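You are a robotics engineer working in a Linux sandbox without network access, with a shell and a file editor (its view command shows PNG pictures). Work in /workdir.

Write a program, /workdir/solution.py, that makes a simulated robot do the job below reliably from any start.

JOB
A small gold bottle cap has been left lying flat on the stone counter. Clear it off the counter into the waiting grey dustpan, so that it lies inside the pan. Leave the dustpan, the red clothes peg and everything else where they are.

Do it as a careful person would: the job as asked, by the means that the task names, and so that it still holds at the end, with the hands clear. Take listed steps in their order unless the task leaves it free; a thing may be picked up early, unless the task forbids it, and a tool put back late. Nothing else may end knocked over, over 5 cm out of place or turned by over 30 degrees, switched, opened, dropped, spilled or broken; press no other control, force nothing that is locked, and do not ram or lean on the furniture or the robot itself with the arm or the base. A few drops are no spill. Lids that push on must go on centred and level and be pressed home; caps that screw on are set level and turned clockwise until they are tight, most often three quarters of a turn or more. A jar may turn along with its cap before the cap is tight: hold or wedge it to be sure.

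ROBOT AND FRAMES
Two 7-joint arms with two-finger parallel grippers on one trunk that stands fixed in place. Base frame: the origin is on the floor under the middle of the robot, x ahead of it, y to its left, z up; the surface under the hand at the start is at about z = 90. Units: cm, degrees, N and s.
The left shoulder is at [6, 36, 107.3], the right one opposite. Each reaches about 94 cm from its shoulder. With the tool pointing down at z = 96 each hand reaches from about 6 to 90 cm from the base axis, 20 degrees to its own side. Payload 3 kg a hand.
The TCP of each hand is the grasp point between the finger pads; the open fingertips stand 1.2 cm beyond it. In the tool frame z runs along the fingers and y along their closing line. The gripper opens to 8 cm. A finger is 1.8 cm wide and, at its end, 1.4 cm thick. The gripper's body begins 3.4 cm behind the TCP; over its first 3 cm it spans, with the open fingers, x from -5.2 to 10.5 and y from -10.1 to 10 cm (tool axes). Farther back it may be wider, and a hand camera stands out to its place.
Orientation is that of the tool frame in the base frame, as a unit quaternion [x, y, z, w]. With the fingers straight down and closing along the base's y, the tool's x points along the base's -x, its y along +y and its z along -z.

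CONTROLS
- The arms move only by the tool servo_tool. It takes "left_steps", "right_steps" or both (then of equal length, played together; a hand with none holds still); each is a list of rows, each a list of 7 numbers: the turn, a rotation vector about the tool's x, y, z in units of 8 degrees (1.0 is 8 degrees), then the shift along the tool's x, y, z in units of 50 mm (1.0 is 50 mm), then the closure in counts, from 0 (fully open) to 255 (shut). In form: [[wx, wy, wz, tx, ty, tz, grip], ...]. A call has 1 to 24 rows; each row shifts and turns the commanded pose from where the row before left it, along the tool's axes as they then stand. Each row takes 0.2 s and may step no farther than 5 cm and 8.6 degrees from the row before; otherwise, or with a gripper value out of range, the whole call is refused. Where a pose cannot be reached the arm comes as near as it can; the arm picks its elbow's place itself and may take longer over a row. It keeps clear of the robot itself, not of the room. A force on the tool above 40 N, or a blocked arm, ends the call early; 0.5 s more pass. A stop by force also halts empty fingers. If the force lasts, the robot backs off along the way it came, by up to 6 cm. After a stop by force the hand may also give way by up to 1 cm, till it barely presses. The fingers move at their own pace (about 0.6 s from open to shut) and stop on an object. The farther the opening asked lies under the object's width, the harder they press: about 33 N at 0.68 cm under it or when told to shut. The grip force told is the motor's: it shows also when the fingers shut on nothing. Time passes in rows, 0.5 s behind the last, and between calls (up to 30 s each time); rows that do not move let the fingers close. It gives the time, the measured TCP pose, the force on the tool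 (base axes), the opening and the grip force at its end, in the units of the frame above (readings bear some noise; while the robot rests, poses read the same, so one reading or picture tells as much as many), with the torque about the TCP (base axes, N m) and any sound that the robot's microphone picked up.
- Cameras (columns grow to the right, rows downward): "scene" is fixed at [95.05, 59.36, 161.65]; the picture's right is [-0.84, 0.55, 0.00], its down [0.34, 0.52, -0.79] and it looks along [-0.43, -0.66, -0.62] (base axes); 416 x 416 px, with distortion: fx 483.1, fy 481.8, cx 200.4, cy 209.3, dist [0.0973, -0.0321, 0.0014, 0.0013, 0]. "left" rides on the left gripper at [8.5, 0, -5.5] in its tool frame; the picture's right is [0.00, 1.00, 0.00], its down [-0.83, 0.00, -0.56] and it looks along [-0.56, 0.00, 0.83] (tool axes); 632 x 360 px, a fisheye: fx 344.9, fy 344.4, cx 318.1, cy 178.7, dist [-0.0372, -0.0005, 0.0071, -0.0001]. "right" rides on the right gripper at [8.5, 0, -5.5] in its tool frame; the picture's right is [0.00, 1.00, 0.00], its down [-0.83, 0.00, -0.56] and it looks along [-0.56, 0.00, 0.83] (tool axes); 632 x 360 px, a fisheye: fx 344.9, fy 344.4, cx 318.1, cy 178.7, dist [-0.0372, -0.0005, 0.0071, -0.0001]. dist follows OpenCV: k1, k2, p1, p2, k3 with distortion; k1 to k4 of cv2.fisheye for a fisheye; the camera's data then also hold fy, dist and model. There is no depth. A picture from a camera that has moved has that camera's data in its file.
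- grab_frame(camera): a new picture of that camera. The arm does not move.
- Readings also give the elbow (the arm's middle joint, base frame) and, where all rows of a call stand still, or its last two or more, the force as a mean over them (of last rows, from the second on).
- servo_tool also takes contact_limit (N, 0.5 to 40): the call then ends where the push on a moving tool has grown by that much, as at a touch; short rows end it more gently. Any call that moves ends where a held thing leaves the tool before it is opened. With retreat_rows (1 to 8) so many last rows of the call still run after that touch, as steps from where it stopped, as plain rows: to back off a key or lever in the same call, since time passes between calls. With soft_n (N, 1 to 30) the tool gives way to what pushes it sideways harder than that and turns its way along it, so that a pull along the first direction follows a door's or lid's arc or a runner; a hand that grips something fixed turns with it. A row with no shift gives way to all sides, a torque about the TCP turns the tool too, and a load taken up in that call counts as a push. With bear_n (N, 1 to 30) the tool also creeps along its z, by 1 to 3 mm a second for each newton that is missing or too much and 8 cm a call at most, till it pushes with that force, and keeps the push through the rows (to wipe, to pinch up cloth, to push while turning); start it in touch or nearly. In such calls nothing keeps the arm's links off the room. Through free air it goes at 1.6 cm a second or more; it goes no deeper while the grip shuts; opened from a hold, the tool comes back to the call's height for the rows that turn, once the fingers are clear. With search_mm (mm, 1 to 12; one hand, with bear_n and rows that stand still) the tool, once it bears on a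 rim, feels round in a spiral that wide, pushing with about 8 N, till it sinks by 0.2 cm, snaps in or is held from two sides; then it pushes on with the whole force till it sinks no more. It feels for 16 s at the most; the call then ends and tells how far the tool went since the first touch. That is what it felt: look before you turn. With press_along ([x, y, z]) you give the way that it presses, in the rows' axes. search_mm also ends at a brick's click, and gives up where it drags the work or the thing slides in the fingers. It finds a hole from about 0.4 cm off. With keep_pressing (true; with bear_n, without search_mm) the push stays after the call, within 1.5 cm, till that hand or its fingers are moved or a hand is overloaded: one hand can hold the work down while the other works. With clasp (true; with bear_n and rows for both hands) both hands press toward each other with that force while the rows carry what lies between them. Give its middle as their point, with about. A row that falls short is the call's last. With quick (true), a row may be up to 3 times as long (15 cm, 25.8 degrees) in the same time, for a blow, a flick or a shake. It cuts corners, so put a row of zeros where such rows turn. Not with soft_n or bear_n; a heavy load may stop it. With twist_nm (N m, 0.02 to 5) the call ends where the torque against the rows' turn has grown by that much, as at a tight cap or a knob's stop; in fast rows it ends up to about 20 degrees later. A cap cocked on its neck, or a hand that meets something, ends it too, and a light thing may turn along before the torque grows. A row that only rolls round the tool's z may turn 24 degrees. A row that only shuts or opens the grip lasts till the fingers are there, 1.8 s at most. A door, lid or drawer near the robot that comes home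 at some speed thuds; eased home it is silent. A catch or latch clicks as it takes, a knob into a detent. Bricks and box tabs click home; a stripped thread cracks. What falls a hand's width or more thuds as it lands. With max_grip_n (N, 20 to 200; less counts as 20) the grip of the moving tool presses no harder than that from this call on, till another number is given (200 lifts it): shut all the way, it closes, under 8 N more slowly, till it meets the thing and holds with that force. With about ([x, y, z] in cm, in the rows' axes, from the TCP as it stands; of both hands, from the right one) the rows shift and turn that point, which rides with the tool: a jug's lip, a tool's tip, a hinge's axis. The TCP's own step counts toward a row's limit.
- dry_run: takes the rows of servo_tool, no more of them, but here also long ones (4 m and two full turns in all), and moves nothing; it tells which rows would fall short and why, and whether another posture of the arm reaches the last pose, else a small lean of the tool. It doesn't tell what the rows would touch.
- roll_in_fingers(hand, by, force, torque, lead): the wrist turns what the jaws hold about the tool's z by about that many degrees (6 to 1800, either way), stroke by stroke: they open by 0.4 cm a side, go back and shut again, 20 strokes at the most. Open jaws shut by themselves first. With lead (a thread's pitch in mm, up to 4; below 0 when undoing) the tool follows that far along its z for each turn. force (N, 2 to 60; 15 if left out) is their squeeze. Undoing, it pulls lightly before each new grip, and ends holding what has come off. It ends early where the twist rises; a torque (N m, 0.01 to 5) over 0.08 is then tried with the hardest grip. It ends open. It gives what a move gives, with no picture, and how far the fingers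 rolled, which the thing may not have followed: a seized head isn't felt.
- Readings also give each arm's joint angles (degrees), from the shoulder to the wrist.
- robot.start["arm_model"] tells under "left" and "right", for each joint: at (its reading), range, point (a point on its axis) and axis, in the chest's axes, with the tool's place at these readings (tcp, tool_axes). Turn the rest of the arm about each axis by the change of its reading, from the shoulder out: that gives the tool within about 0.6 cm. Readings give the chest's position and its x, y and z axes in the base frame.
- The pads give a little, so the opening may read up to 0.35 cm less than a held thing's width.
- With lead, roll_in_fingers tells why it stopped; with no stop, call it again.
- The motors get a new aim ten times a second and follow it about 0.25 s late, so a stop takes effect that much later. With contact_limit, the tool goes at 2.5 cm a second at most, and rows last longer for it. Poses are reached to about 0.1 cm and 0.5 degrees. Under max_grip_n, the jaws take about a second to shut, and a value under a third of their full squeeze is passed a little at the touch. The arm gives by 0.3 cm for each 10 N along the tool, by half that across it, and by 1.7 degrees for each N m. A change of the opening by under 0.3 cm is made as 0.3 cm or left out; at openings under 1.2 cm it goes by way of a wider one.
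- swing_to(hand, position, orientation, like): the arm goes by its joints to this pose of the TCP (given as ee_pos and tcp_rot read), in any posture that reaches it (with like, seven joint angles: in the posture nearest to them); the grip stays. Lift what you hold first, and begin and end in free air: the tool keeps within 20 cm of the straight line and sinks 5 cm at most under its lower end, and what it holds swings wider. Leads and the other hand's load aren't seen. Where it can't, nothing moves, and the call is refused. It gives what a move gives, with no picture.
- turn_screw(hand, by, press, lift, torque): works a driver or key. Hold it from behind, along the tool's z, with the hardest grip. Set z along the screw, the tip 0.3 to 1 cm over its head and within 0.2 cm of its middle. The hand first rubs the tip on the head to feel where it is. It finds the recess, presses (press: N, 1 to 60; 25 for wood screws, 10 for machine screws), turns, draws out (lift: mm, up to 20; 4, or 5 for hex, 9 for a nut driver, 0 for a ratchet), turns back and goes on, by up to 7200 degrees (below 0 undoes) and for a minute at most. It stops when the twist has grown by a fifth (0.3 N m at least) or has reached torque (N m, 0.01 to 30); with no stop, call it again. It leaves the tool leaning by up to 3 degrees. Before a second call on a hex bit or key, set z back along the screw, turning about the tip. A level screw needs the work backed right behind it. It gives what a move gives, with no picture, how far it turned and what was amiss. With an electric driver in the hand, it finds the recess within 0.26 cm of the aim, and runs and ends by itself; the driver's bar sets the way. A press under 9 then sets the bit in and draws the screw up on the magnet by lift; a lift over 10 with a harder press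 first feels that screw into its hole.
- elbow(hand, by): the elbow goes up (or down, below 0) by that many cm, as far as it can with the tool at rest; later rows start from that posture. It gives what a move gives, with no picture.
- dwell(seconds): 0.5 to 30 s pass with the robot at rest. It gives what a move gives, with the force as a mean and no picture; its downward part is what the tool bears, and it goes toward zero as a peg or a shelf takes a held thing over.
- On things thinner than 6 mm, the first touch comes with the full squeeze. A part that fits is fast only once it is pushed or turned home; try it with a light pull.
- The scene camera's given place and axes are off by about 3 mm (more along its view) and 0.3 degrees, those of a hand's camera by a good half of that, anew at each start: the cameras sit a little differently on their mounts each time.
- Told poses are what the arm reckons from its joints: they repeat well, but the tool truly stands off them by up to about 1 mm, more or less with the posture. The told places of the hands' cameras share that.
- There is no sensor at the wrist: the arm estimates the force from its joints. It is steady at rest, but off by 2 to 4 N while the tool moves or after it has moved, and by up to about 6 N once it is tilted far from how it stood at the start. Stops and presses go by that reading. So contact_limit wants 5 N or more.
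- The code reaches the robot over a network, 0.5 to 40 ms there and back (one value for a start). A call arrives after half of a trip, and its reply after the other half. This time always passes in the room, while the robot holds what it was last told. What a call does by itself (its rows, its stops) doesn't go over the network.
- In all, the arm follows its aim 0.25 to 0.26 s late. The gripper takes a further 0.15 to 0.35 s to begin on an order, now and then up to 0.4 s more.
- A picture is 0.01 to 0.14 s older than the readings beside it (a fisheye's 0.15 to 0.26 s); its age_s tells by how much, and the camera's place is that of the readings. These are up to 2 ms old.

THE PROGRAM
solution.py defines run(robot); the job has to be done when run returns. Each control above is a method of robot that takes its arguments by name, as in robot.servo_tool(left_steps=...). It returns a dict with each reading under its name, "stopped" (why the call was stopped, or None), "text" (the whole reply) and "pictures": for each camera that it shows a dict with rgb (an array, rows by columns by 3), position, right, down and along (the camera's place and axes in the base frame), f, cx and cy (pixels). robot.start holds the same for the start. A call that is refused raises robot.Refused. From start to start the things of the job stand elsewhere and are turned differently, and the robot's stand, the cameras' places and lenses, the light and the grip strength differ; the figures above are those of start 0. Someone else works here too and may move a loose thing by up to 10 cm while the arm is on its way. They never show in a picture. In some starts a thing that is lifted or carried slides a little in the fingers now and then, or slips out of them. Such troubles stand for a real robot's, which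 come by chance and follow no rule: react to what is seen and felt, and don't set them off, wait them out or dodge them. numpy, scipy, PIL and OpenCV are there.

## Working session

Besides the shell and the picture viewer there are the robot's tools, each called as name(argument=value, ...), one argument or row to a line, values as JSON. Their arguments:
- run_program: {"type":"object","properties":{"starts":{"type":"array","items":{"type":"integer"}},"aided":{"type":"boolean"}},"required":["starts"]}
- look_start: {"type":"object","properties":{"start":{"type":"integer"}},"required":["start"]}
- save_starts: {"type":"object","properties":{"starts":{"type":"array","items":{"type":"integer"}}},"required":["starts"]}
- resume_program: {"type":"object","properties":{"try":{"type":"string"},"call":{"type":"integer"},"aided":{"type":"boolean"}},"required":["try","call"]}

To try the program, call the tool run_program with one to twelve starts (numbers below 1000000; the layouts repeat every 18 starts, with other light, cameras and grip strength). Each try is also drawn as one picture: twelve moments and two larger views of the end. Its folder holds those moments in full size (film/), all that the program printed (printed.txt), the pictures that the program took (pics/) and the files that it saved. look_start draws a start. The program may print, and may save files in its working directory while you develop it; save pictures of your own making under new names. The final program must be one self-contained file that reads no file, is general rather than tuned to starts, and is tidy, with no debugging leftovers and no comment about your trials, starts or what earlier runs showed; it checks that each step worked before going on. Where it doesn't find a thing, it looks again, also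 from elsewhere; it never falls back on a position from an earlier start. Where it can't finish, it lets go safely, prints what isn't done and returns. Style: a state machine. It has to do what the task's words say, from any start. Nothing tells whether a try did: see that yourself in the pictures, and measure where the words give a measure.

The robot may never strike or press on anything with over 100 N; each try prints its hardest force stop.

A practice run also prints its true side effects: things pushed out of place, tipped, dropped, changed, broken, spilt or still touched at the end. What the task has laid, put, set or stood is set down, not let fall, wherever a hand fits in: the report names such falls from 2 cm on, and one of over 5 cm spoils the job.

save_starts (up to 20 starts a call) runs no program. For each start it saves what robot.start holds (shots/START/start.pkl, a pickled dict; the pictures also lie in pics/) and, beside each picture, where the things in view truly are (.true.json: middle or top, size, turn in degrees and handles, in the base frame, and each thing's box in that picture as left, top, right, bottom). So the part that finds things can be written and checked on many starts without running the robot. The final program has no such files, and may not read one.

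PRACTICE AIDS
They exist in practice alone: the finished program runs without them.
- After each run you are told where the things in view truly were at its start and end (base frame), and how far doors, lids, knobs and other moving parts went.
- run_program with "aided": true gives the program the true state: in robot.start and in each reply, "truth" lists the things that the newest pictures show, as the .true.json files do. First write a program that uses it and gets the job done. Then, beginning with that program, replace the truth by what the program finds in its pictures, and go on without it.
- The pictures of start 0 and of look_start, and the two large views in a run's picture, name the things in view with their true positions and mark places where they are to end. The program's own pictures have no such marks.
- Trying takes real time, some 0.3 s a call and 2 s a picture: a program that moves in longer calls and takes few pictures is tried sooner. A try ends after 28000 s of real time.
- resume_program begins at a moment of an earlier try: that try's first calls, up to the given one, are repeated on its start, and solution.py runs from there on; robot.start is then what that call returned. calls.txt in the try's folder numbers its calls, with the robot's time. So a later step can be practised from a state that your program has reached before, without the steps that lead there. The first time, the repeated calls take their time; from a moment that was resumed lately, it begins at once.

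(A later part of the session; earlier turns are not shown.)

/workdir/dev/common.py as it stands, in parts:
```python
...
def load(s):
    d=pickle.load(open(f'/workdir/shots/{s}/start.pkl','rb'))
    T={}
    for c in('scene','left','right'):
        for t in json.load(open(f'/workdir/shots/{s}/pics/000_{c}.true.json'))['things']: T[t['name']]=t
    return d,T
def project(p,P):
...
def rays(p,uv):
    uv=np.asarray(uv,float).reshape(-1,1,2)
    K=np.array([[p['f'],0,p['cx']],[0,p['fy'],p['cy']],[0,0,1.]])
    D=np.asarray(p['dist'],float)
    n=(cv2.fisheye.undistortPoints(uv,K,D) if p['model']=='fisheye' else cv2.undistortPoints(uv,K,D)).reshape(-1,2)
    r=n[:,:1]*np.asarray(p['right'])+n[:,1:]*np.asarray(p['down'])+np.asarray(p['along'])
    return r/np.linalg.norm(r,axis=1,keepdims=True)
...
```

View /tmp/r.png

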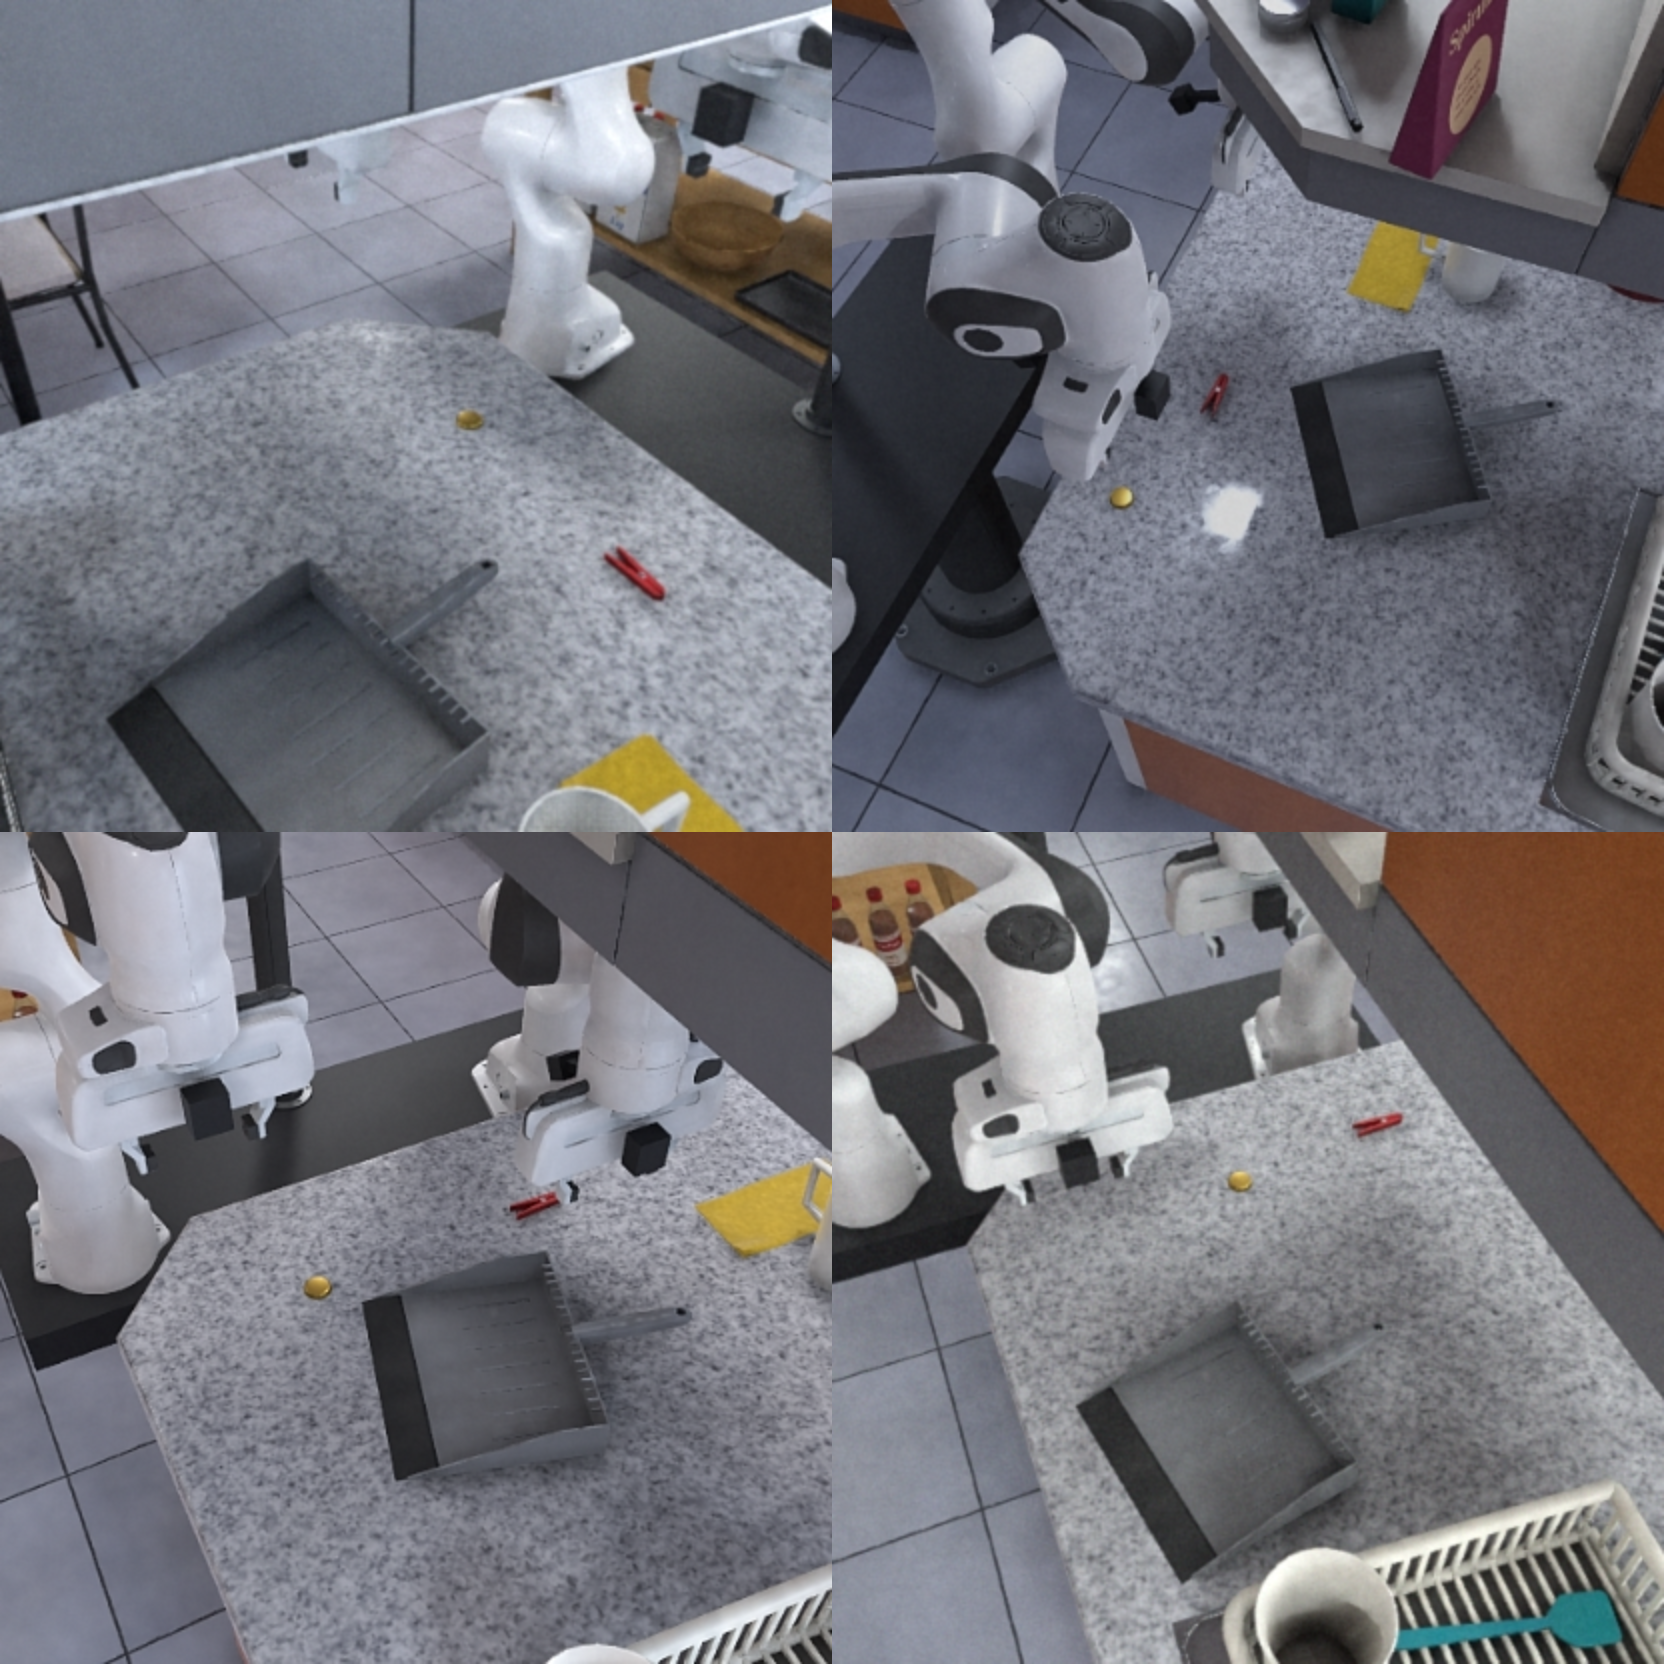

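```bash
cd /workdir/dev; cat > cab2.py <<'E'
from common import *
E={0:([(0,110),(416,6)],30),10:([(237,100),(416,147)],35),11:([(230,0),(416,160)],30),14:([(228,0),(416,292)],45)}
A=[];b=[]
for s,(uv,oy) in E.items():
    p=load(s)[0]['pictures']['scene']
    for r in rays(p,uv):
        n=np.array([r[2],-r[1]]);n/=np.linalg.norm(n)
        A.append(n);b.append(n@(p['position'][1:]-[oy,0]))
x=np.linalg.lstsq(np.array(A),np.array(b),rcond=None)[0];print(x,np.array(A)@x-b)
p=load(10)[0]['pictures']['scene']
for uv in[(237,100),(190,36),(189,0)]:
    r=rays(p,[uv])[0];print(p['position']+r*(x[1]-p['position'][2])/r[2]-[71,35,0])
E
python3 cab2.py
```

```text
[-26.24126983 135.93088143] [ 0.233042    0.50370239  0.24509089  0.77774392  0.97551675  1.14603361
  0.31493602 -3.2962676 ]
[ -9.84463779 -25.90822818 135.93088143]
[-25.85344967 -11.86324556 135.93088143]
[-30.65583242  -0.70429534 135.93088143]
```

```bash
cd /workdir/dev; cat >> cab2.py <<'E'
print()
for uv in[(235.5,65),(384,101),(186,0)]:
    r=rays(p,[uv])[0];print(p['position']+r*(158-p['position'][2])/r[2]-[71,35,0])
for s,(uv,oy) in E.items():
    p=load(s)[0]['pictures']['scene']
    for r in rays(p,uv):
        print(s,[(z,(p['position']+r*(z-p['position'][2])/r[2]-[0,oy,0])[1].round(1)) for z in(135,140,145,148,150,155)])
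E
python3 cab2.py
```

```text
[-26.24126983 135.93088143] [ 0.233042    0.50370239  0.24509089  0.77774392  0.97551675  1.14603361
  0.31493602 -3.2962676 ]
[ -9.84463779 -25.90822818 135.93088143]
[-25.85344967 -11.86324556 135.93088143]
[-30.65583242  -0.70429534 135.93088143]

[ -6.70068302 -39.63200275 158.        ]
[ 15.32779841 -38.96918071 158.        ]
[-19.35588986 -28.49754116 158.        ]
0 [(135, np.float64(-27.7)), (140, np.float64(-17.0)), (145, np.float64(-6.3)), (148, np.float64(0.1)), (150, np.float64(4.4)), (155, np.float64(15.1))]
0 [(135, np.float64(-27.0)), (140, np.float64(-16.5)), (145, np.float64(-5.9)), (148, np.float64(0.5)), (150, np.float64(4.7)), (155, np.float64(15.3))]
10 [(135, np.float64(-25.1)), (140, np.float64(-29.7)), (145, np.float64(-34.3)), (148, np.float64(-37.0)), (150, np.float64(-38.9)), (155, np.float64(-43.5))]
10 [(135, np.float64(-24.3)), (140, np.float64(-29.0)), (145, np.float64(-33.6)), (148, np.float64(-36.4)), (150, np.float64(-38.3)), (155, np.float64(-42.9))]
11 [(135, np.float64(-23.9)), (140, np.float64(-29.0)), (145, np.float64(-34.0)), (148, np.float64(-37.1)), (150, np.float64(-39.1)), (155, np.float64(-44.1))]
11 [(135, np.float64(-23.7)), (140, np.float64(-28.7)), (145, np.float64(-33.8)), (148, np.float64(-36.9)), (150, np.float64(-38.9)), (155, np.float64(-44.0))]
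14 [(135, np.float64(-25.2)), (140, np.float64(-28.6)), (145, np.float64(-32.0)), (148, np.float64(-34.0)), (150, np.float64(-35.3)), (155, np.float64(-38.7))]
14 [(135, np.float64(-29.5)), (140, np.float64(-32.6)), (145, np.float64(-35.6)), (148, np.float64(-37.5)), (150, np.float64(-38.7)), (155, np.float64(-41.7))]
```

```bash
cd /workdir; cat > solution.py <<'E'
import numpy as np, pickle
from scipy.spatial.transform import Rotation as Rot
def run(robot):
    S={'r':robot.start}
    T={t['name']:t for t in robot.start['truth']} if isinstance(robot.start['truth'],list) else None
    print(robot.start['truth'])
    if T is None: T={t['name']:t for t in robot.start['truth']['things']}
    def pose(h): return np.array(S['r'][h+'_ee_pos']),Rot.from_quat(S['r'][h+'_tcp_rot'])
    def down(y): return Rot.from_euler('z',y,degrees=True)*Rot.from_quat([0,1,0,0])
    def rows(h,p,R,g,step=4.):
        p0,R0=pose(h);p=np.array(p,float)
        w=(R0.inv()*R).as_rotvec()
        n=int(max(1,np.ceil(np.linalg.norm(p-p0)/step),np.ceil(np.degrees(np.linalg.norm(w))/8)))
        out=[]
        for i in range(n):
            Ri=R0*Rot.from_rotvec(w*i/n)
            out.append([*(np.degrees(w)/n/8),*(Ri.inv().apply((p-p0)/n)/5),g])
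        return [[float(v) for v in r] for r in out]
    def go(h,p,R,g,step=4.,**k):
        r=robot.servo_tool(**{h+'_steps':rows(h,p,R,g,step)},**k);S['r']=r
        print('>>',p,k,'|',r['time'],r['stopped'],r[h+'_ee_pos'],r[h+'_tcp_rot'],r[h+'_ft_force'],r[h+'_opening'],r[h+'_grasp_force'],r[h+'_joint angles'],list(r['pictures']))
        return r
    cap=np.array(T['crown cap']['centre'])
    r=go('left',[30,45,118],down(0),0)
    print(r['text']);print(r.keys())
    p,_=pose('right')
    go('right',[p[0],p[1],112],down(0),0)
    for tgt in ([75,0,93],[85,0,93],[90,0,93]):
        r=robot.dry_run(right_steps=rows('right',tgt,down(0),0));print({k:v for k,v in r.items() if k!='pictures'})
    go('right',[cap[0],cap[1],102],down(0),90)
    r=robot.grab_frame(camera='right');print(r.keys(),r['text']);robot.grab_frame(camera='scene')
    go('right',[cap[0],cap[1],93],down(0),90)
    robot.grab_frame(camera='right')
    go('right',[cap[0],cap[1],90.7],down(0),90,step=.15,contact_limit=6)
    r=robot.dwell(seconds=.5);print(r['text']);S['r']=r
    p,_=pose('right')
    go('right',p+[0,0,.15],down(0),90)
    robot.grab_frame(camera='right')
    r=robot.servo_tool(right_steps=[[0,0,0,0,0,0,255]]*2,max_grip_n=25);S['r']=r;print(r['text'])
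    robot.grab_frame(camera='right')
    go('right',[cap[0],cap[1],101],down(0),255,step=2)
    robot.grab_frame(camera='right')
    pan=T['dustpan'];a=np.radians(pan['yaw']);g=np.array(pan['centre'][:2])+5*np.array([np.cos(a),np.sin(a)])
    go('right',[*g,101],down(90),255)
    go('right',[*g,101],down(pan['yaw']%360-180 if pan['yaw']%360>120 else pan['yaw']+180),255)
    robot.grab_frame(camera='right');robot.grab_frame(camera='scene')
    _,R=pose('right')
    go('right',[*g,93.2],R,255,step=2)
    go('right',[*g,90.9],R,255,step=.15,contact_limit=6)
    robot.grab_frame(camera='right');robot.grab_frame(camera='scene')
    r=robot.servo_tool(right_steps=[[0,0,0,0,0,0,100]]*2);S['r']=r;print(r['text'])
    go('right',[*g,105],R,100,step=2)
    robot.grab_frame(camera='right');robot.grab_frame(camera='scene')
E
```

```text
(no output)
```

run_program(
  starts=[1],
  aided=true,
)

```text
start 1: the program ran to its end; ended at 32 s after 30 calls; force stops 0; side effects: none; picture: runs/002_start1/film.png
truly, at the start (base frame, cm): crown cap middle [35.7, -15.5, 90.3], turned -134.0 degrees; dustpan middle [60.6, -3.0, 93.2], turned 126.0 degrees; milk jug middle [60.7, 39.0, 96.0], turned 0.0 degrees; clothes peg middle [35.6, 16.0, 90.5], turned -90.0 degrees; wiping cloth middle [51.4, 40.0, 90.1], its own corners [[46.6, 50.1, 90.1], [46.4, 30.3, 90.1], [46.9, 30.0, 90.3], [46.7, 49.9, 90.4]], 53% lying open; peg jaw middle [34.5, 16.2, 90.5], turned to -0.0 degrees (shut 0.0, open 18.0)
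truly, at the end (base frame, cm): crown cap middle [57.6, 1.1, 90.7], turned 172.0 degrees; dustpan middle [60.6, -3.0, 93.2], turned 126.0 degrees; clothes peg middle [35.6, 16.0, 90.5], turned -90.0 degrees; peg jaw middle [34.5, 16.2, 90.5], turned to -0.0 degrees (shut 0.0, open 18.0); wiping cloth middle [51.4, 40.0, 90.1], its own corners [[46.6, 50.1, 90.1], [46.4, 30.3, 90.1], [46.9, 30.0, 90.3], [46.7, 49.9, 90.4]], 53% lying open; milk jug middle [60.7, 39.0, 96.0], turned 0.0 degrees; strawberry middle [57.5, 56.4, 91.7], turned -91.0 degrees; fruit dish middle [59.0, 56.0, 92.1], turned -90.0 degrees; strawberry middle [60.7, 56.0, 92.0], turned -90.0 degrees; pestle middle [57.0, 73.0, 97.0], turned -90.0 degrees
truly, parts that move: peg jaw turns from 0 (shut) to 18 (open) degrees: -0 at the start, -0 to -0 on the way, -0 at the end
 23.2
right_joint angles: [10.1, -16.9, 27.4, 162.4, 13.4, 33.2, 24.8]
right_elbow: [3.21, -32.61, 139.68]
right joints allow a turn about the tool's z of: [130.0, -250.0]
chest position: [-0.01, 0.01, 107.3]
chest axes: [[1.0, 0.0, 0.0], [0.0, 1.0, 0.0], [0.0, 0.0, 1.0]]
>> [np.float64(35.7), np.float64(-15.5), 101] {} | 16.5 None [35.68, -15.54, 101.0] [0.001, 1.0, 0.0, -0.004] [-1.1, -0.2, -0.5] 3.04 23.1 [12.1, -30.8, 22.8, 156.4, 14.5, 53.7, 23.3] []
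>> [np.float64(57.66107373853764), np.float64(1.0450849718747373), 101] {} | 19.5 None [57.76, 1.06, 101.04] [-0.706, 0.708, -0.001, -0.001] [-2.5, -0.3, -0.9] 3.04 23.6 [14.8, 19.8, 23.2, 102.8, -9.0, 59.2, -48.4] []
>> [np.float64(57.66107373853764), np.float64(1.0450849718747373), 101] {} | 23.6 None [57.63, 1.01, 101.03] [0.452, 0.892, 0.001, 0.0] [0.0, 1.1, 0.7] 3.04 23.2 [30.6, 18.2, 5.6, 103.4, -2.1, 58.4, 90.7] []
>> [np.float64(57.66107373853764), np.float64(1.0450849718747373), 93.2] {} | 25.1 None [57.64, 1.07, 93.22] [0.451, 0.893, 0.001, 0.0] [-0.2, 0.3, 1.2] 3.04 23.0 [30.9, 24.0, 5.2, 107.1, -2.8, 49.0, 91.1] []
>> [np.float64(57.66107373853764), np.float64(1.0450849718747373), 90.9] {'contact_limit': 6} | 28.3 stopped in row 14 (right hand): the force on the tool changed by as much as was asked; the commanded pose now lies on the row's line, as far along as the tool got [57.68, 1.06, 91.8] [0.455, 0.891, 0.001, 0.0] [0.9, 0.6, 1.9] 3.04 22.8 [31.0, 25.3, 5.0, 107.4, -2.9, 47.4, 91.6] []
time: 29.8
left_ee_pos: [29.97, 44.95, 118.0]
left_tcp_rot: [0.0, 1.0, 0.001, 0.0]
left_ft_force: [1.6, 1.5, 2.0]
left_mean force: [1.59, 1.46, 1.93]
left_moment: [-0.24, 0.24, -0.05]
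left_opening: 7.99
left_grasp_force: 0.1
left_joint angles: [-0.5, -58.4, -12.5, 148.0, -10.7, 89.8, -7.1]
left_elbow: [-16.7, 37.6, 130.72]
right_ee_pos: [57.68, 1.06, 91.79]
right_tcp_rot: [0.455, 0.891, 0.001, 0.0]
right_ft_force: [0.9, 0.7, 1.8]
right_mean force: [0.99, 0.67, 1.88]
right_moment: [-0.15, 0.12, 0.18]
right_opening: 4.84
right_grasp_force: 0.1
right_joint angles: [31.0, 25.3, 5.0, 107.4, -2.9, 47.4, 91.6]
right_elbow: [23.6, -24.6, 132.4]
right joints allow a turn about the tool's z of: [30.0, -330.0]
chest position: [-0.01, 0.01, 107.3]
chest axes: [[1.0, 0.0, 0.0], [0.0, 1.0, 0.0], [0.0, 0.0, 1.0]]
>> [np.float64(57.66107373853764), np.float64(1.0450849718747373), 105] {} | 31.7 None [57.67, 0.98, 104.98] [0.451, 0.893, 0.002, 0.001] [-0.9, -1.1, -0.9] 4.84 0.1 [30.7, 16.0, 5.5, 100.5, -1.7, 63.3, 90.3] []
```

```bash
cd /workdir/runs/002_start1; ls . pics film; cat calls.txt | cut -c1-200; grep -v '^left_\|^chest' printed.txt | cut -c1-1200 | head -120
```

```text
.:
calls.txt
film
film.png
pics
printed.txt
solution.py

film:
00_0s.png
01_6s.png
02_6s.png
03_6s.png
04_12s.png
05_19s.png
06_19s.png
07_24s.png
08_28s.png
09_32s.png
10_32s.png
11_32s.png

pics:
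000_left.json
000_left.png
000_right.json
000_right.png
000_scene.json
000_scene.png
008_right.json
008_right.png
009_scene.json
009_scene.png
011_right.json
011_right.png
016_right.json
016_right.png
018_right.json
018_right.png
020_right.json
020_right.png
024_right.json
024_right.png
025_scene.json
025_scene.png
028_right.json
028_right.png
029_scene.json
029_scene.png
032_right.json
032_right.png
033_scene.json
033_scene.png
1 2.8 s servo_tool
2 3.9 s servo_tool
3 4.0 s dry_run
4 4.0 s dry_run
5 4.0 s dry_run
6 5.9 s servo_tool
7 6.0 s grab_frame
8 6.0 s grab_frame
9 7.2 s servo_tool
10 7.2 s grab_frame
11 10.9 s servo_tool
12 11.9 s dwell
13 12.7 s servo_tool
14 12.7 s grab_frame
15 14.9 s servo_tool
16 14.9 s grab_frame
17 16.5 s servo_tool
18 16.5 s grab_frame
19 19.5 s servo_tool
20 23.6 s servo_tool
21 23.7 s grab_frame
22 23.7 s grab_frame
23 25.1 s servo_tool
24 28.3 s servo_tool
25 28.4 s grab_frame
26 28.4 s grab_frame
27 29.8 s servo_tool
28 31.7 s servo_tool
29 31.8 s grab_frame
30 31.8 s grab_frame
[{'name': 'crown cap', 'centre': [35.7, -15.5, 90.3], 'size': [3.3, 3.3, 0.6], 'yaw': -134.0, 'tilt': 0, 'foot_top_z': [90.0, 90.6]}, {'name': 'dustpan', 'centre': [60.6, -3.0, 93.2], 'size': [34.3, 24.5, 6.4], 'yaw': 126.0, 'tilt': 0, 'foot_top_z': [90.0, 96.4], 'handles': [[67.5, -12.6, 94.9]]}, {'name': 'milk jug', 'centre': [60.7, 39.0, 96.0], 'size': [13.7, 8.6, 12.0], 'yaw': 0.0, 'tilt': 0, 'foot_top_z': [90.0, 102.0]}, {'name': 'clothes peg', 'centre': [35.6, 16.0, 90.5], 'size': [7.2, 0.9, 1.0], 'yaw': -90.0, 'tilt': 3, 'foot_top_z': [90.0, 91.0]}, {'name': 'wiping cloth', 'centre': [51.4, 40.0, 90.1], 'corners': [[56.3, 29.9, 90.1], [56.6, 50.0, 90.1], [46.6, 50.1, 90.1], [46.4, 30.3, 90.1]], 'top_z': 90.8, 'own_corners': [[46.6, 50.1, 90.1], [46.4, 30.3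, 90.1], [46.9, 30.0, 90.3], [46.7, 49.9, 90.4]], 'lies_open': 0.53}, {'name': 'peg jaw', 'centre': [34.5, 16.2, 90.5], 'moves': 'turns', 'axis': [0.05, 0.0, 1.0], 'pivot': [35.0, 16.6, 90.5], 'now': -0.0, 'shut_open': [0.0, 18.0]}]
>> [30, 45, 118] {} | 2.8 None [30.02, 44.94, 117.95] [0.001, 1.0, 0.0, 0.001] [2.1, -0.6, 0.9] 7.99 0.1 [-0.5, -58.5, -12.6, 148.1, -10.7, 89.7, -7.1] []
time: 2.8
right_ee_pos: [41.82, -31.89, 120.46]
right_tcp_rot: [-0.001, 1.0, 0.0, 0.0]
right_ft_force: [-0.7, -0.3, 0.8]
right_moment: [0.16, -0.14, 0.09]
right_opening: 7.99
right_grasp_force: 0.1
right_joint angles: [0.3, -36.2, 4.6, 133.1, 2.8, 83.0, 3.6]
right_elbow: [-5.99, -35.39, 137.7]
left joints allow a turn about the tool's z of: [260.0, -210.0]
dict_keys(['stopped', 'text', 'time', 'left_ee_pos', 'left_tcp_rot', 'left_ft_force', 'left_moment', 'left_opening', 'left_grasp_force', 'left_joint angles', 'left_elbow', 'right_ee_pos', 'right_tcp_rot', 'right_ft_force', 'right_moment', 'right_opening', 'right_grasp_force', 'right_joint angles', 'right_elbow', "left joints allow a turn about the tool's z of", 'chest position', 'chest axes', 'truth', 'pictures'])
>> [np.float64(41.82), np.float64(-31.89), 112] {} | 3.9 None [41.75, -31.84, 111.94] [-0.001, 1.0, 0.0, -0.001] [-0.7, 1.0, 0.3] 7.99 0.1 [0.6, -35.8, 5.1, 145.3, 3.2, 70.5, 3.6] []
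{'stopped': None, 'text': 'every row is in reach', 'every row is in reach': '', 'truth': [{'name': 'crown cap', 'centre': [35.7, -15.5, 90.3], 'size': [3.3, 3.3, 0.6], 'yaw': -134.0, 'tilt': 0, 'foot_top_z': [90.0, 90.6]}, {'name': 'dustpan', 'centre': [60.6, -3.0, 93.2], 'size': [34.3, 24.5, 6.4], 'yaw': 126.0, 'tilt': 0, 'foot_top_z': [90.0, 96.4], 'handles': [[67.5, -12.6, 94.9]]}, {'name': 'wiping cloth', 'centre': [51.4, 40.0, 90.1], 'corners': [[56.3, 29.9, 90.1], [56.6, 50.0, 90.1], [46.6, 50.1, 90.1], [46.4, 30.3, 90.1]], 'top_z': 90.8, 'own_corners': [[46.6, 50.1, 90.1], [46.4, 30.3, 90.1], [46.9, 30.0, 90.3], [46.7, 49.9, 90.4]], 'lies_open': 0.53}, {'name': 'milk jug', 'centre': [60.7, 39.0, 96.0], 'size': [13.7, 8.6, 12.0], 'yaw': 0.0, 'tilt': 0, 'foot_top_z': [90.0, 102.0]}, {'name': 'strawberry', 'centre': [57.5, 56.4, 91.7], 'size': [3.8, 3.0, 2.6], 'yaw': -91.0, 'tilt': 15, 'foot_top_z': [89.8, 93.5]}, {'name': 'peg jaw', 'centre': [34.5, 16.2, 90.5], 'moves': 'turns', 'axis': [0.05, 0.0, 1.0], 'pivot': [35.0, 16.6, 90.5], 'now': -0.0, 'shut_open': [0.0, 18.0]}, {'name': 'clothes peg', 'centre': [35.6, 16.0, 90.5], 'size': [7.2, 0.9, 1.0], 'yaw': -90.0, 'tilt': 3, '
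{'stopped': None, 'text': 'right hand would fall short: row 14, 15 (row 14: the arm is stretched; short by 3.5 cm and 0.0 degrees; no clear posture reaches the last pose from here)', 'right hand would fall short': 'row 14, 15 (row 14: the arm is stretched; short by 3.5 cm and 0.0 degrees; no clear posture reaches the last pose from here)', 'truth': [{'name': 'crown cap', 'centre': [35.7, -15.5, 90.3], 'size': [3.3, 3.3, 0.6], 'yaw': -134.0, 'tilt': 0, 'foot_top_z': [90.0, 90.6]}, {'name': 'dustpan', 'centre': [60.6, -3.0, 93.2], 'size': [34.3, 24.5, 6.4], 'yaw': 126.0, 'tilt': 0, 'foot_top_z': [90.0, 96.4], 'handles': [[67.5, -12.6, 94.9]]}, {'name': 'wiping cloth', 'centre': [51.4, 40.0, 90.1], 'corners': [[56.3, 29.9, 90.1], [56.6, 50.0, 90.1], [46.6, 50.1, 90.1], [46.4, 30.3, 90.1]], 'top_z': 90.8, 'own_corners': [[46.6, 50.1, 90.1], [46.4, 30.3, 90.1], [46.9, 30.0, 90.3], [46.7, 49.9, 90.4]], 'lies_open': 0.53}, {'name': 'milk jug', 'centre': [60.7, 39.0, 96.0], 'size': [13.7, 8.6, 12.0], 'yaw': 0.0, 'tilt': 0, 'foot_top_z': [90.0, 102.0]}, {'name': 'strawberry', 'centre': [57.5, 56.4, 91.7], 'size': [3.8, 3.0, 2.6], 'yaw': -91.0, 'tilt': 15, 'foot_top_z': [89.8, 93.5]}, {'name
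{'stopped': None, 'text': 'right hand would fall short: row 13, 14, 15, 16 (row 13: the arm is stretched; short by 0.8 cm and 0.0 degrees; no clear posture reaches the last pose from here)', 'right hand would fall short': 'row 13, 14, 15, 16 (row 13: the arm is stretched; short by 0.8 cm and 0.0 degrees; no clear posture reaches the last pose from here)', 'truth': [{'name': 'crown cap', 'centre': [35.7, -15.5, 90.3], 'size': [3.3, 3.3, 0.6], 'yaw': -134.0, 'tilt': 0, 'foot_top_z': [90.0, 90.6]}, {'name': 'dustpan', 'centre': [60.6, -3.0, 93.2], 'size': [34.3, 24.5, 6.4], 'yaw': 126.0, 'tilt': 0, 'foot_top_z': [90.0, 96.4], 'handles': [[67.5, -12.6, 94.9]]}, {'name': 'wiping cloth', 'centre': [51.4, 40.0, 90.1], 'corners': [[56.3, 29.9, 90.1], [56.6, 50.0, 90.1], [46.6, 50.1, 90.1], [46.4, 30.3, 90.1]], 'top_z': 90.8, 'own_corners': [[46.6, 50.1, 90.1], [46.4, 30.3, 90.1], [46.9, 30.0, 90.3], [46.7, 49.9, 90.4]], 'lies_open': 0.53}, {'name': 'milk jug', 'centre': [60.7, 39.0, 96.0], 'size': [13.7, 8.6, 12.0], 'yaw': 0.0, 'tilt': 0, 'foot_top_z': [90.0, 102.0]}, {'name': 'strawberry', 'centre': [57.5, 56.4, 91.7], 'size': [3.8, 3.0, 2.6], 'yaw': -91.0, 'tilt': 15, 'foot_top_z': [89.8
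>> [np.float64(35.7), np.float64(-15.5), 102] {} | 5.9 None [35.7, -15.55, 102.01] [0.001, 1.0, 0.001, 0.002] [0.4, -0.8, 0.3] 5.19 0.1 [11.8, -32.2, 22.8, 155.9, 14.6, 55.0, 23.0] []
dict_keys(['stopped', 'text', 'taken', 'truth', 'pictures']) taken
>> [np.float64(35.7), np.float64(-15.5), 93] {} | 7.2 None [35.74, -15.54, 93.1] [0.001, 1.0, 0.0, -0.001] [0.4, 0.0, 1.7] 5.19 0.0 [10.7, -19.9, 26.4, 161.6, 14.6, 37.3, 24.1] []
>> [np.float64(35.7), np.float64(-15.5), 90.7] {'contact_limit': 6} | 10.9 stopped in row 16 (right hand): the force on the tool changed by as much as was asked; the commanded pose now lies on the row's line, as far along as the tool got [35.8, -15.49, 91.25] [0.001, 1.0, 0.0, -0.001] [-0.4, -1.2, 1.4] 5.19 0.2 [10.1, -16.4, 27.2, 162.2, 13.8, 33.2, 24.9] []
time: 11.9
right_ee_pos: [35.8, -15.49, 91.25]
right_tcp_rot: [0.001, 1.0, 0.001, -0.001]
right_ft_force: [-0.3, -1.0, 0.8]
right_mean force: [-0.28, -1.05, 0.86]
right_moment: [0.1, -0.06, 0.27]
right_opening: 5.19
right_grasp_force: 0.0
right_joint angles: [10.1, -16.4, 27.2, 162.2, 13.8, 33.2, 24.8]
right_elbow: [3.49, -32.6, 139.72]
>> [ 35.8  -15.49  91.4 ] {} | 12.7 None [35.82, -15.51, 91.4] [-0.004, 1.0, -0.002, 0.004] [-1.1, -1.8, 0.1] 5.19 0.1 [10.1, -16.9, 27.4, 162.4, 13.4, 33.2, 24.8] []
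time: 14.9
right_ee_pos: [35.82, -15.5, 91.41]
right_tcp_rot: [-0.004, 1.0, -0.002, 0.004]
right_ft_force: [-1.2, -1.8, 0.1]
right_mean force: [-1.14, -1.72, 0.13]
right_moment: [0.31, -0.19, 0.17]
right_opening: 3.05
right_grasp_force: 23.2
right_joint angles: [10.1, -16.9, 27.4, 162.4, 13.4, 33.2, 24.8]
right_elbow: [3.21, -32.61, 139.68]
right joints allow a turn about the tool's z of: [130.0, -250.0]
>> [np.float64(35.7), np.float64(-15.5), 101] {} | 16.5 None [35.68, -15.54, 101.0] [0.001, 1.0, 0.0, -0.004] [-1.1, -0.2, -0.5] 3.04 23.1 [12.1, -30.8, 22.8, 156.4, 14.5, 53.7, 23.3] []
>> [np.float64(57.66107373853764), np.float64(1.0450849718747373), 101] {} | 19.5 None [57.76, 1.06, 101.04] [-0.706, 0.708, -0.001, -0.001] [-2.5, -0.3, -0.9] 3.04 23.6 [14.8, 19.8, 23.2, 102.8, -9.0, 59.2, -48.4] []
>> [np.float64(57.66107373853764), np.float64(1.0450849718747373), 101] {} | 23.6 None [57.63, 1.01, 101.03] [0.452, 0.892, 0.001, 0.0] [0.0, 1.1, 0.7] 3.04 23.2 [30.6, 18.2, 5.6, 103.4, -2.1, 58.4, 90.7] []
>> [np.float64(57.66107373853764), np.float64(1.0450849718747373), 93.2] {} | 25.1 None [57.64, 1.07, 93.22] [0.451, 0.893, 0.001, 0.0] [-0.2, 0.3, 1.2] 3.04 23.0 [30.9, 24.0, 5.2, 107.1, -2.8, 49.0, 91.1] []
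>> [np.float64(57.66107373853764), np.float64(1.0450849718747373), 90.9] {'contact_limit': 6} | 28.3 stopped in row 14 (right hand): the force on the tool changed by as much as was asked; the commanded pose now lies on the row's line, as far along as the tool got [57.68, 1.06, 91.8] [0.455, 0.891, 0.001, 0.0] [0.9, 0.6, 1.9] 3.04 22.8 [31.0, 25.3, 5.0, 107.4, -2.9, 47.4, 91.6] []
time: 29.8
right_ee_pos: [57.68, 1.06, 91.79]
right_tcp_rot: [0.455, 0.891, 0.001, 0.0]
right_ft_force: [0.9, 0.7, 1.8]
right_mean force: [0.99, 0.67, 1.88]
right_moment: [-0.15, 0.12, 0.18]
right_opening: 4.84
right_grasp_force: 0.1
right_joint angles: [31.0, 25.3, 5.0, 107.4, -2.9, 47.4, 91.6]
right_elbow: [23.6, -24.6, 132.4]
right joints allow a turn about the tool's z of: [30.0, -330.0]
>> [np.float64(57.66107373853764), np.float64(1.0450849718747373), 105] {} | 31.7 None [57.67, 0.98, 104.98] [0.451, 0.893, 0.002, 0.001] [-0.9, -1.1, -0.9] 4.84 0.1 [30.7, 16.0, 5.5, 100.5, -1.7, 63.3, 90.3] []
```

View /workdir/runs/002_start1/film.png

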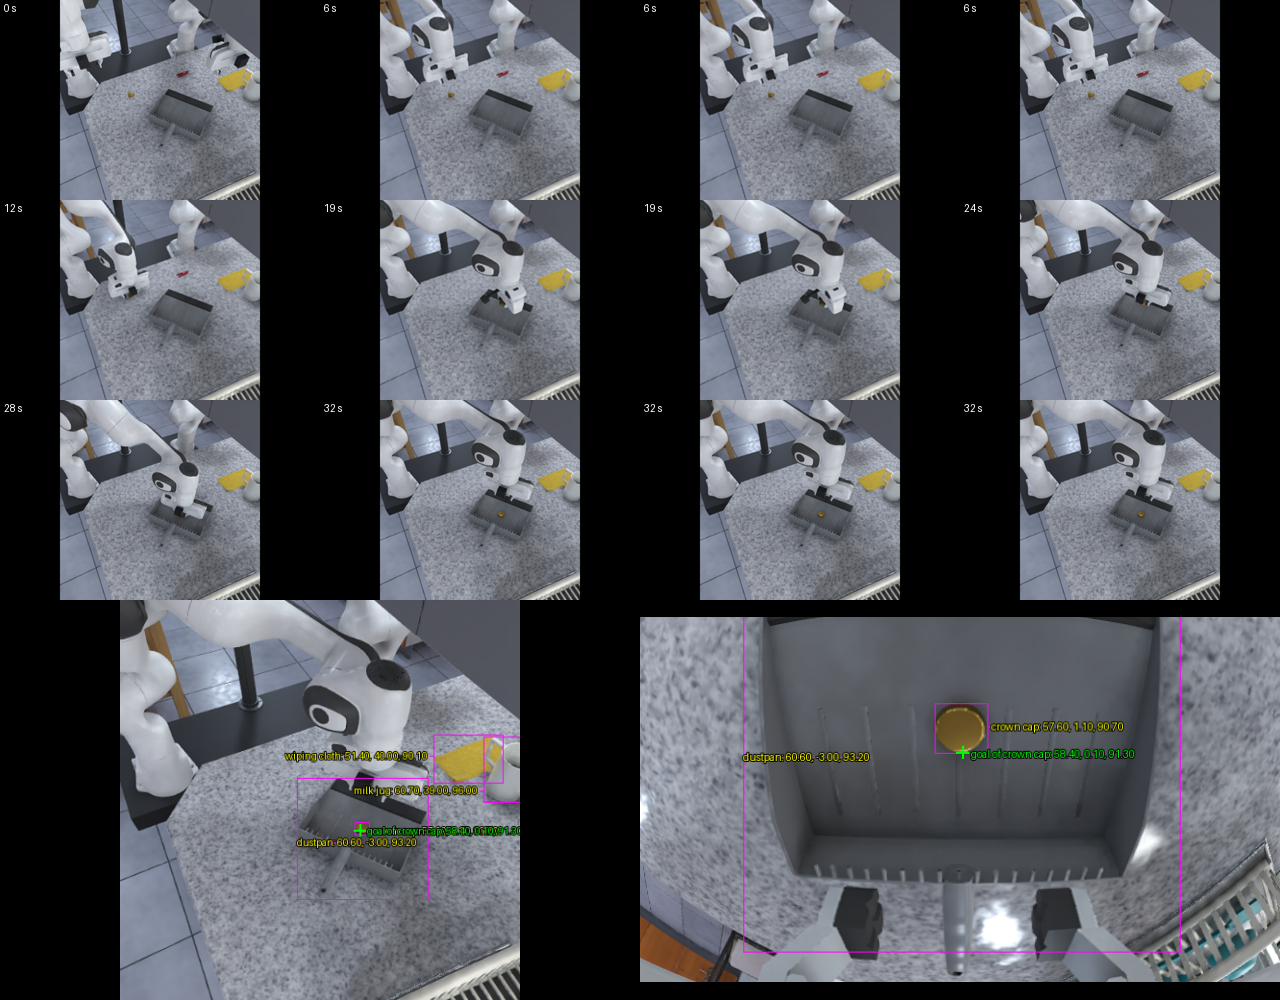

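```bash
cd /workdir; cat > dev/mos.py <<'E'
import sys,glob,os
from PIL import Image,ImageDraw
fs=sys.argv[2:];cols=int(sys.argv[1])
ims=[Image.open(f) for f in fs];w=max(i.width for i in ims);h=max(i.height for i in ims)
W=Image.new('RGB',(w*cols,h*((len(ims)+cols-1)//cols)))
for k,(f,i) in enumerate(zip(fs,ims)):
    W.paste(i,(w*(k%cols),h*(k//cols)));ImageDraw.Draw(W).text((w*(k%cols)+3,h*(k//cols)+3),f[-40:],fill=(0,255,0))
W.save('/tmp/m.png')
E
python3 dev/mos.py 2 runs/002_start1/pics/0*_right.png
```

```text
(no output)
```

View /tmp/m.png

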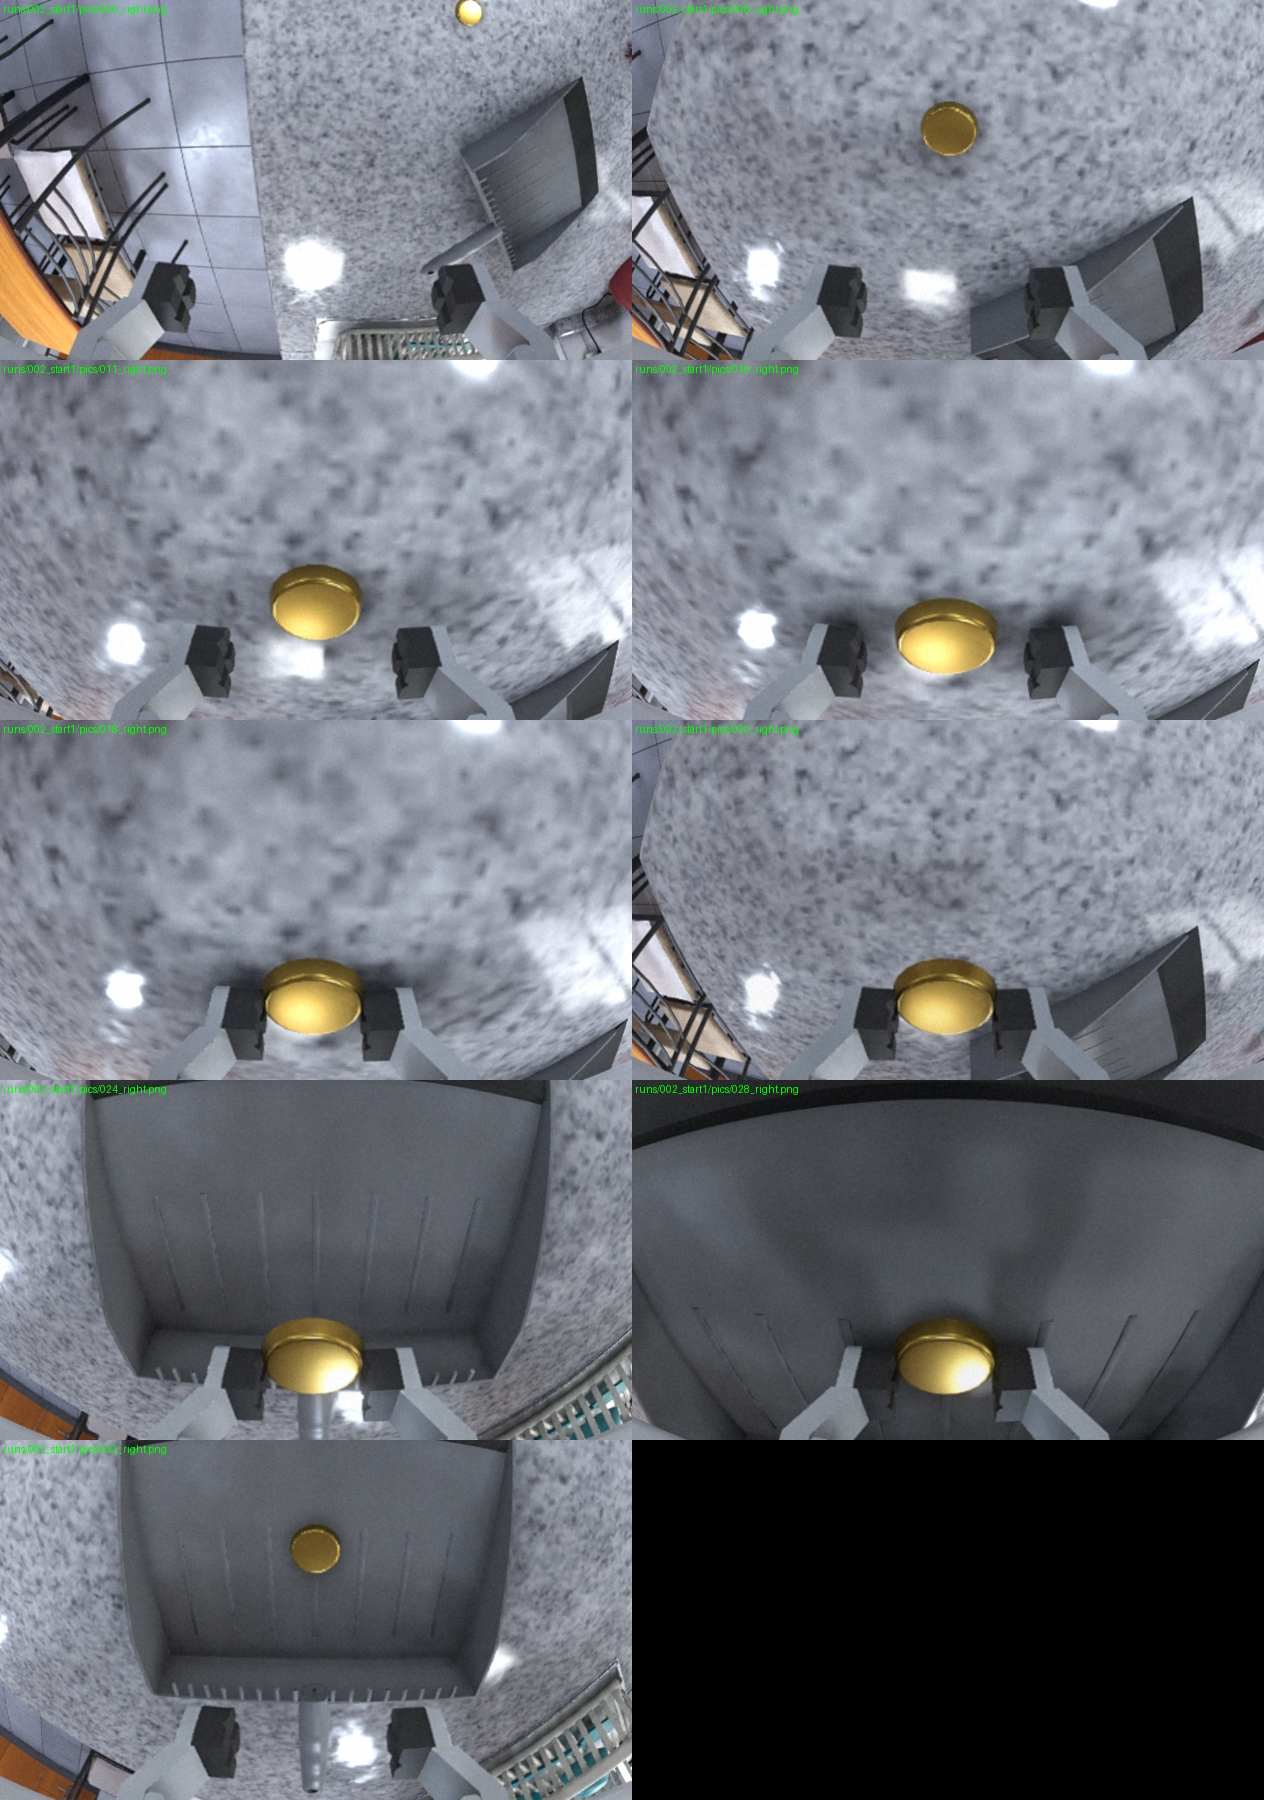

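```bash
cd /workdir/dev; cat >> common.py <<'E'
def loadpic(f):
    p=json.load(open(f[:-4]+'.json'))
    for k in('position','right','down','along','dist'):p[k]=np.array(p[k],float)
    p['rgb']=cv2.imread(f)[...,::-1].copy();return p
E
cat > feat.py <<'E'
from common import *
import sys
def feats(p,cx,cy,half=30,res=.25):
    x,y=np.meshgrid(np.arange(cx-half,cx+half,res),np.arange(cy-half,cy+half,res))
    uv=project(p,np.stack([x,y,x*0+90.4],-1)).astype(np.float32)
    g=np.log(cv2.GaussianBlur(p['rgb'].astype(np.float32).mean(2),(0,0),.7)+8)
    L=cv2.remap(g,uv[...,0],uv[...,1],cv2.INTER_LINEAR,borderMode=cv2.BORDER_REPLICATE)
    b=np.abs(cv2.GaussianBlur(L,(0,0),.7)-cv2.medianBlur(L,5))
    T=cv2.medianBlur(np.clip(cv2.blur(b,(3,3))*3000,0,255).astype(np.uint8),7)
    return L,T
V=[(load(s),c) for s,c in [(0,'scene'),(0,'left'),(7,'left'),(7,'right'),(8,'left'),(9,'right'),(10,'scene'),(14,'scene'),(14,'left'),(15,'scene'),(16,'scene'),(16,'left'),(8,'scene')]]
V=[(d['pictures'][c],T['dustpan']['centre']) for (d,T),c in V]+[(loadpic(f'../runs/002_start1/pics/{n}.png'),[60,-3]) for n in('024_right','032_right')]
out=[]
for p,c in V:
    L,T=feats(p,c[0],c[1]);out.append(np.hstack([np.clip((L-3.3)*110,0,255).astype(np.uint8),T]))
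cv2.imwrite('/tmp/r.png',np.vstack([np.hstack(out[i:i+3]) for i in range(0,15,3)]))
E
python3 feat.py
```

```text
(no output)
```

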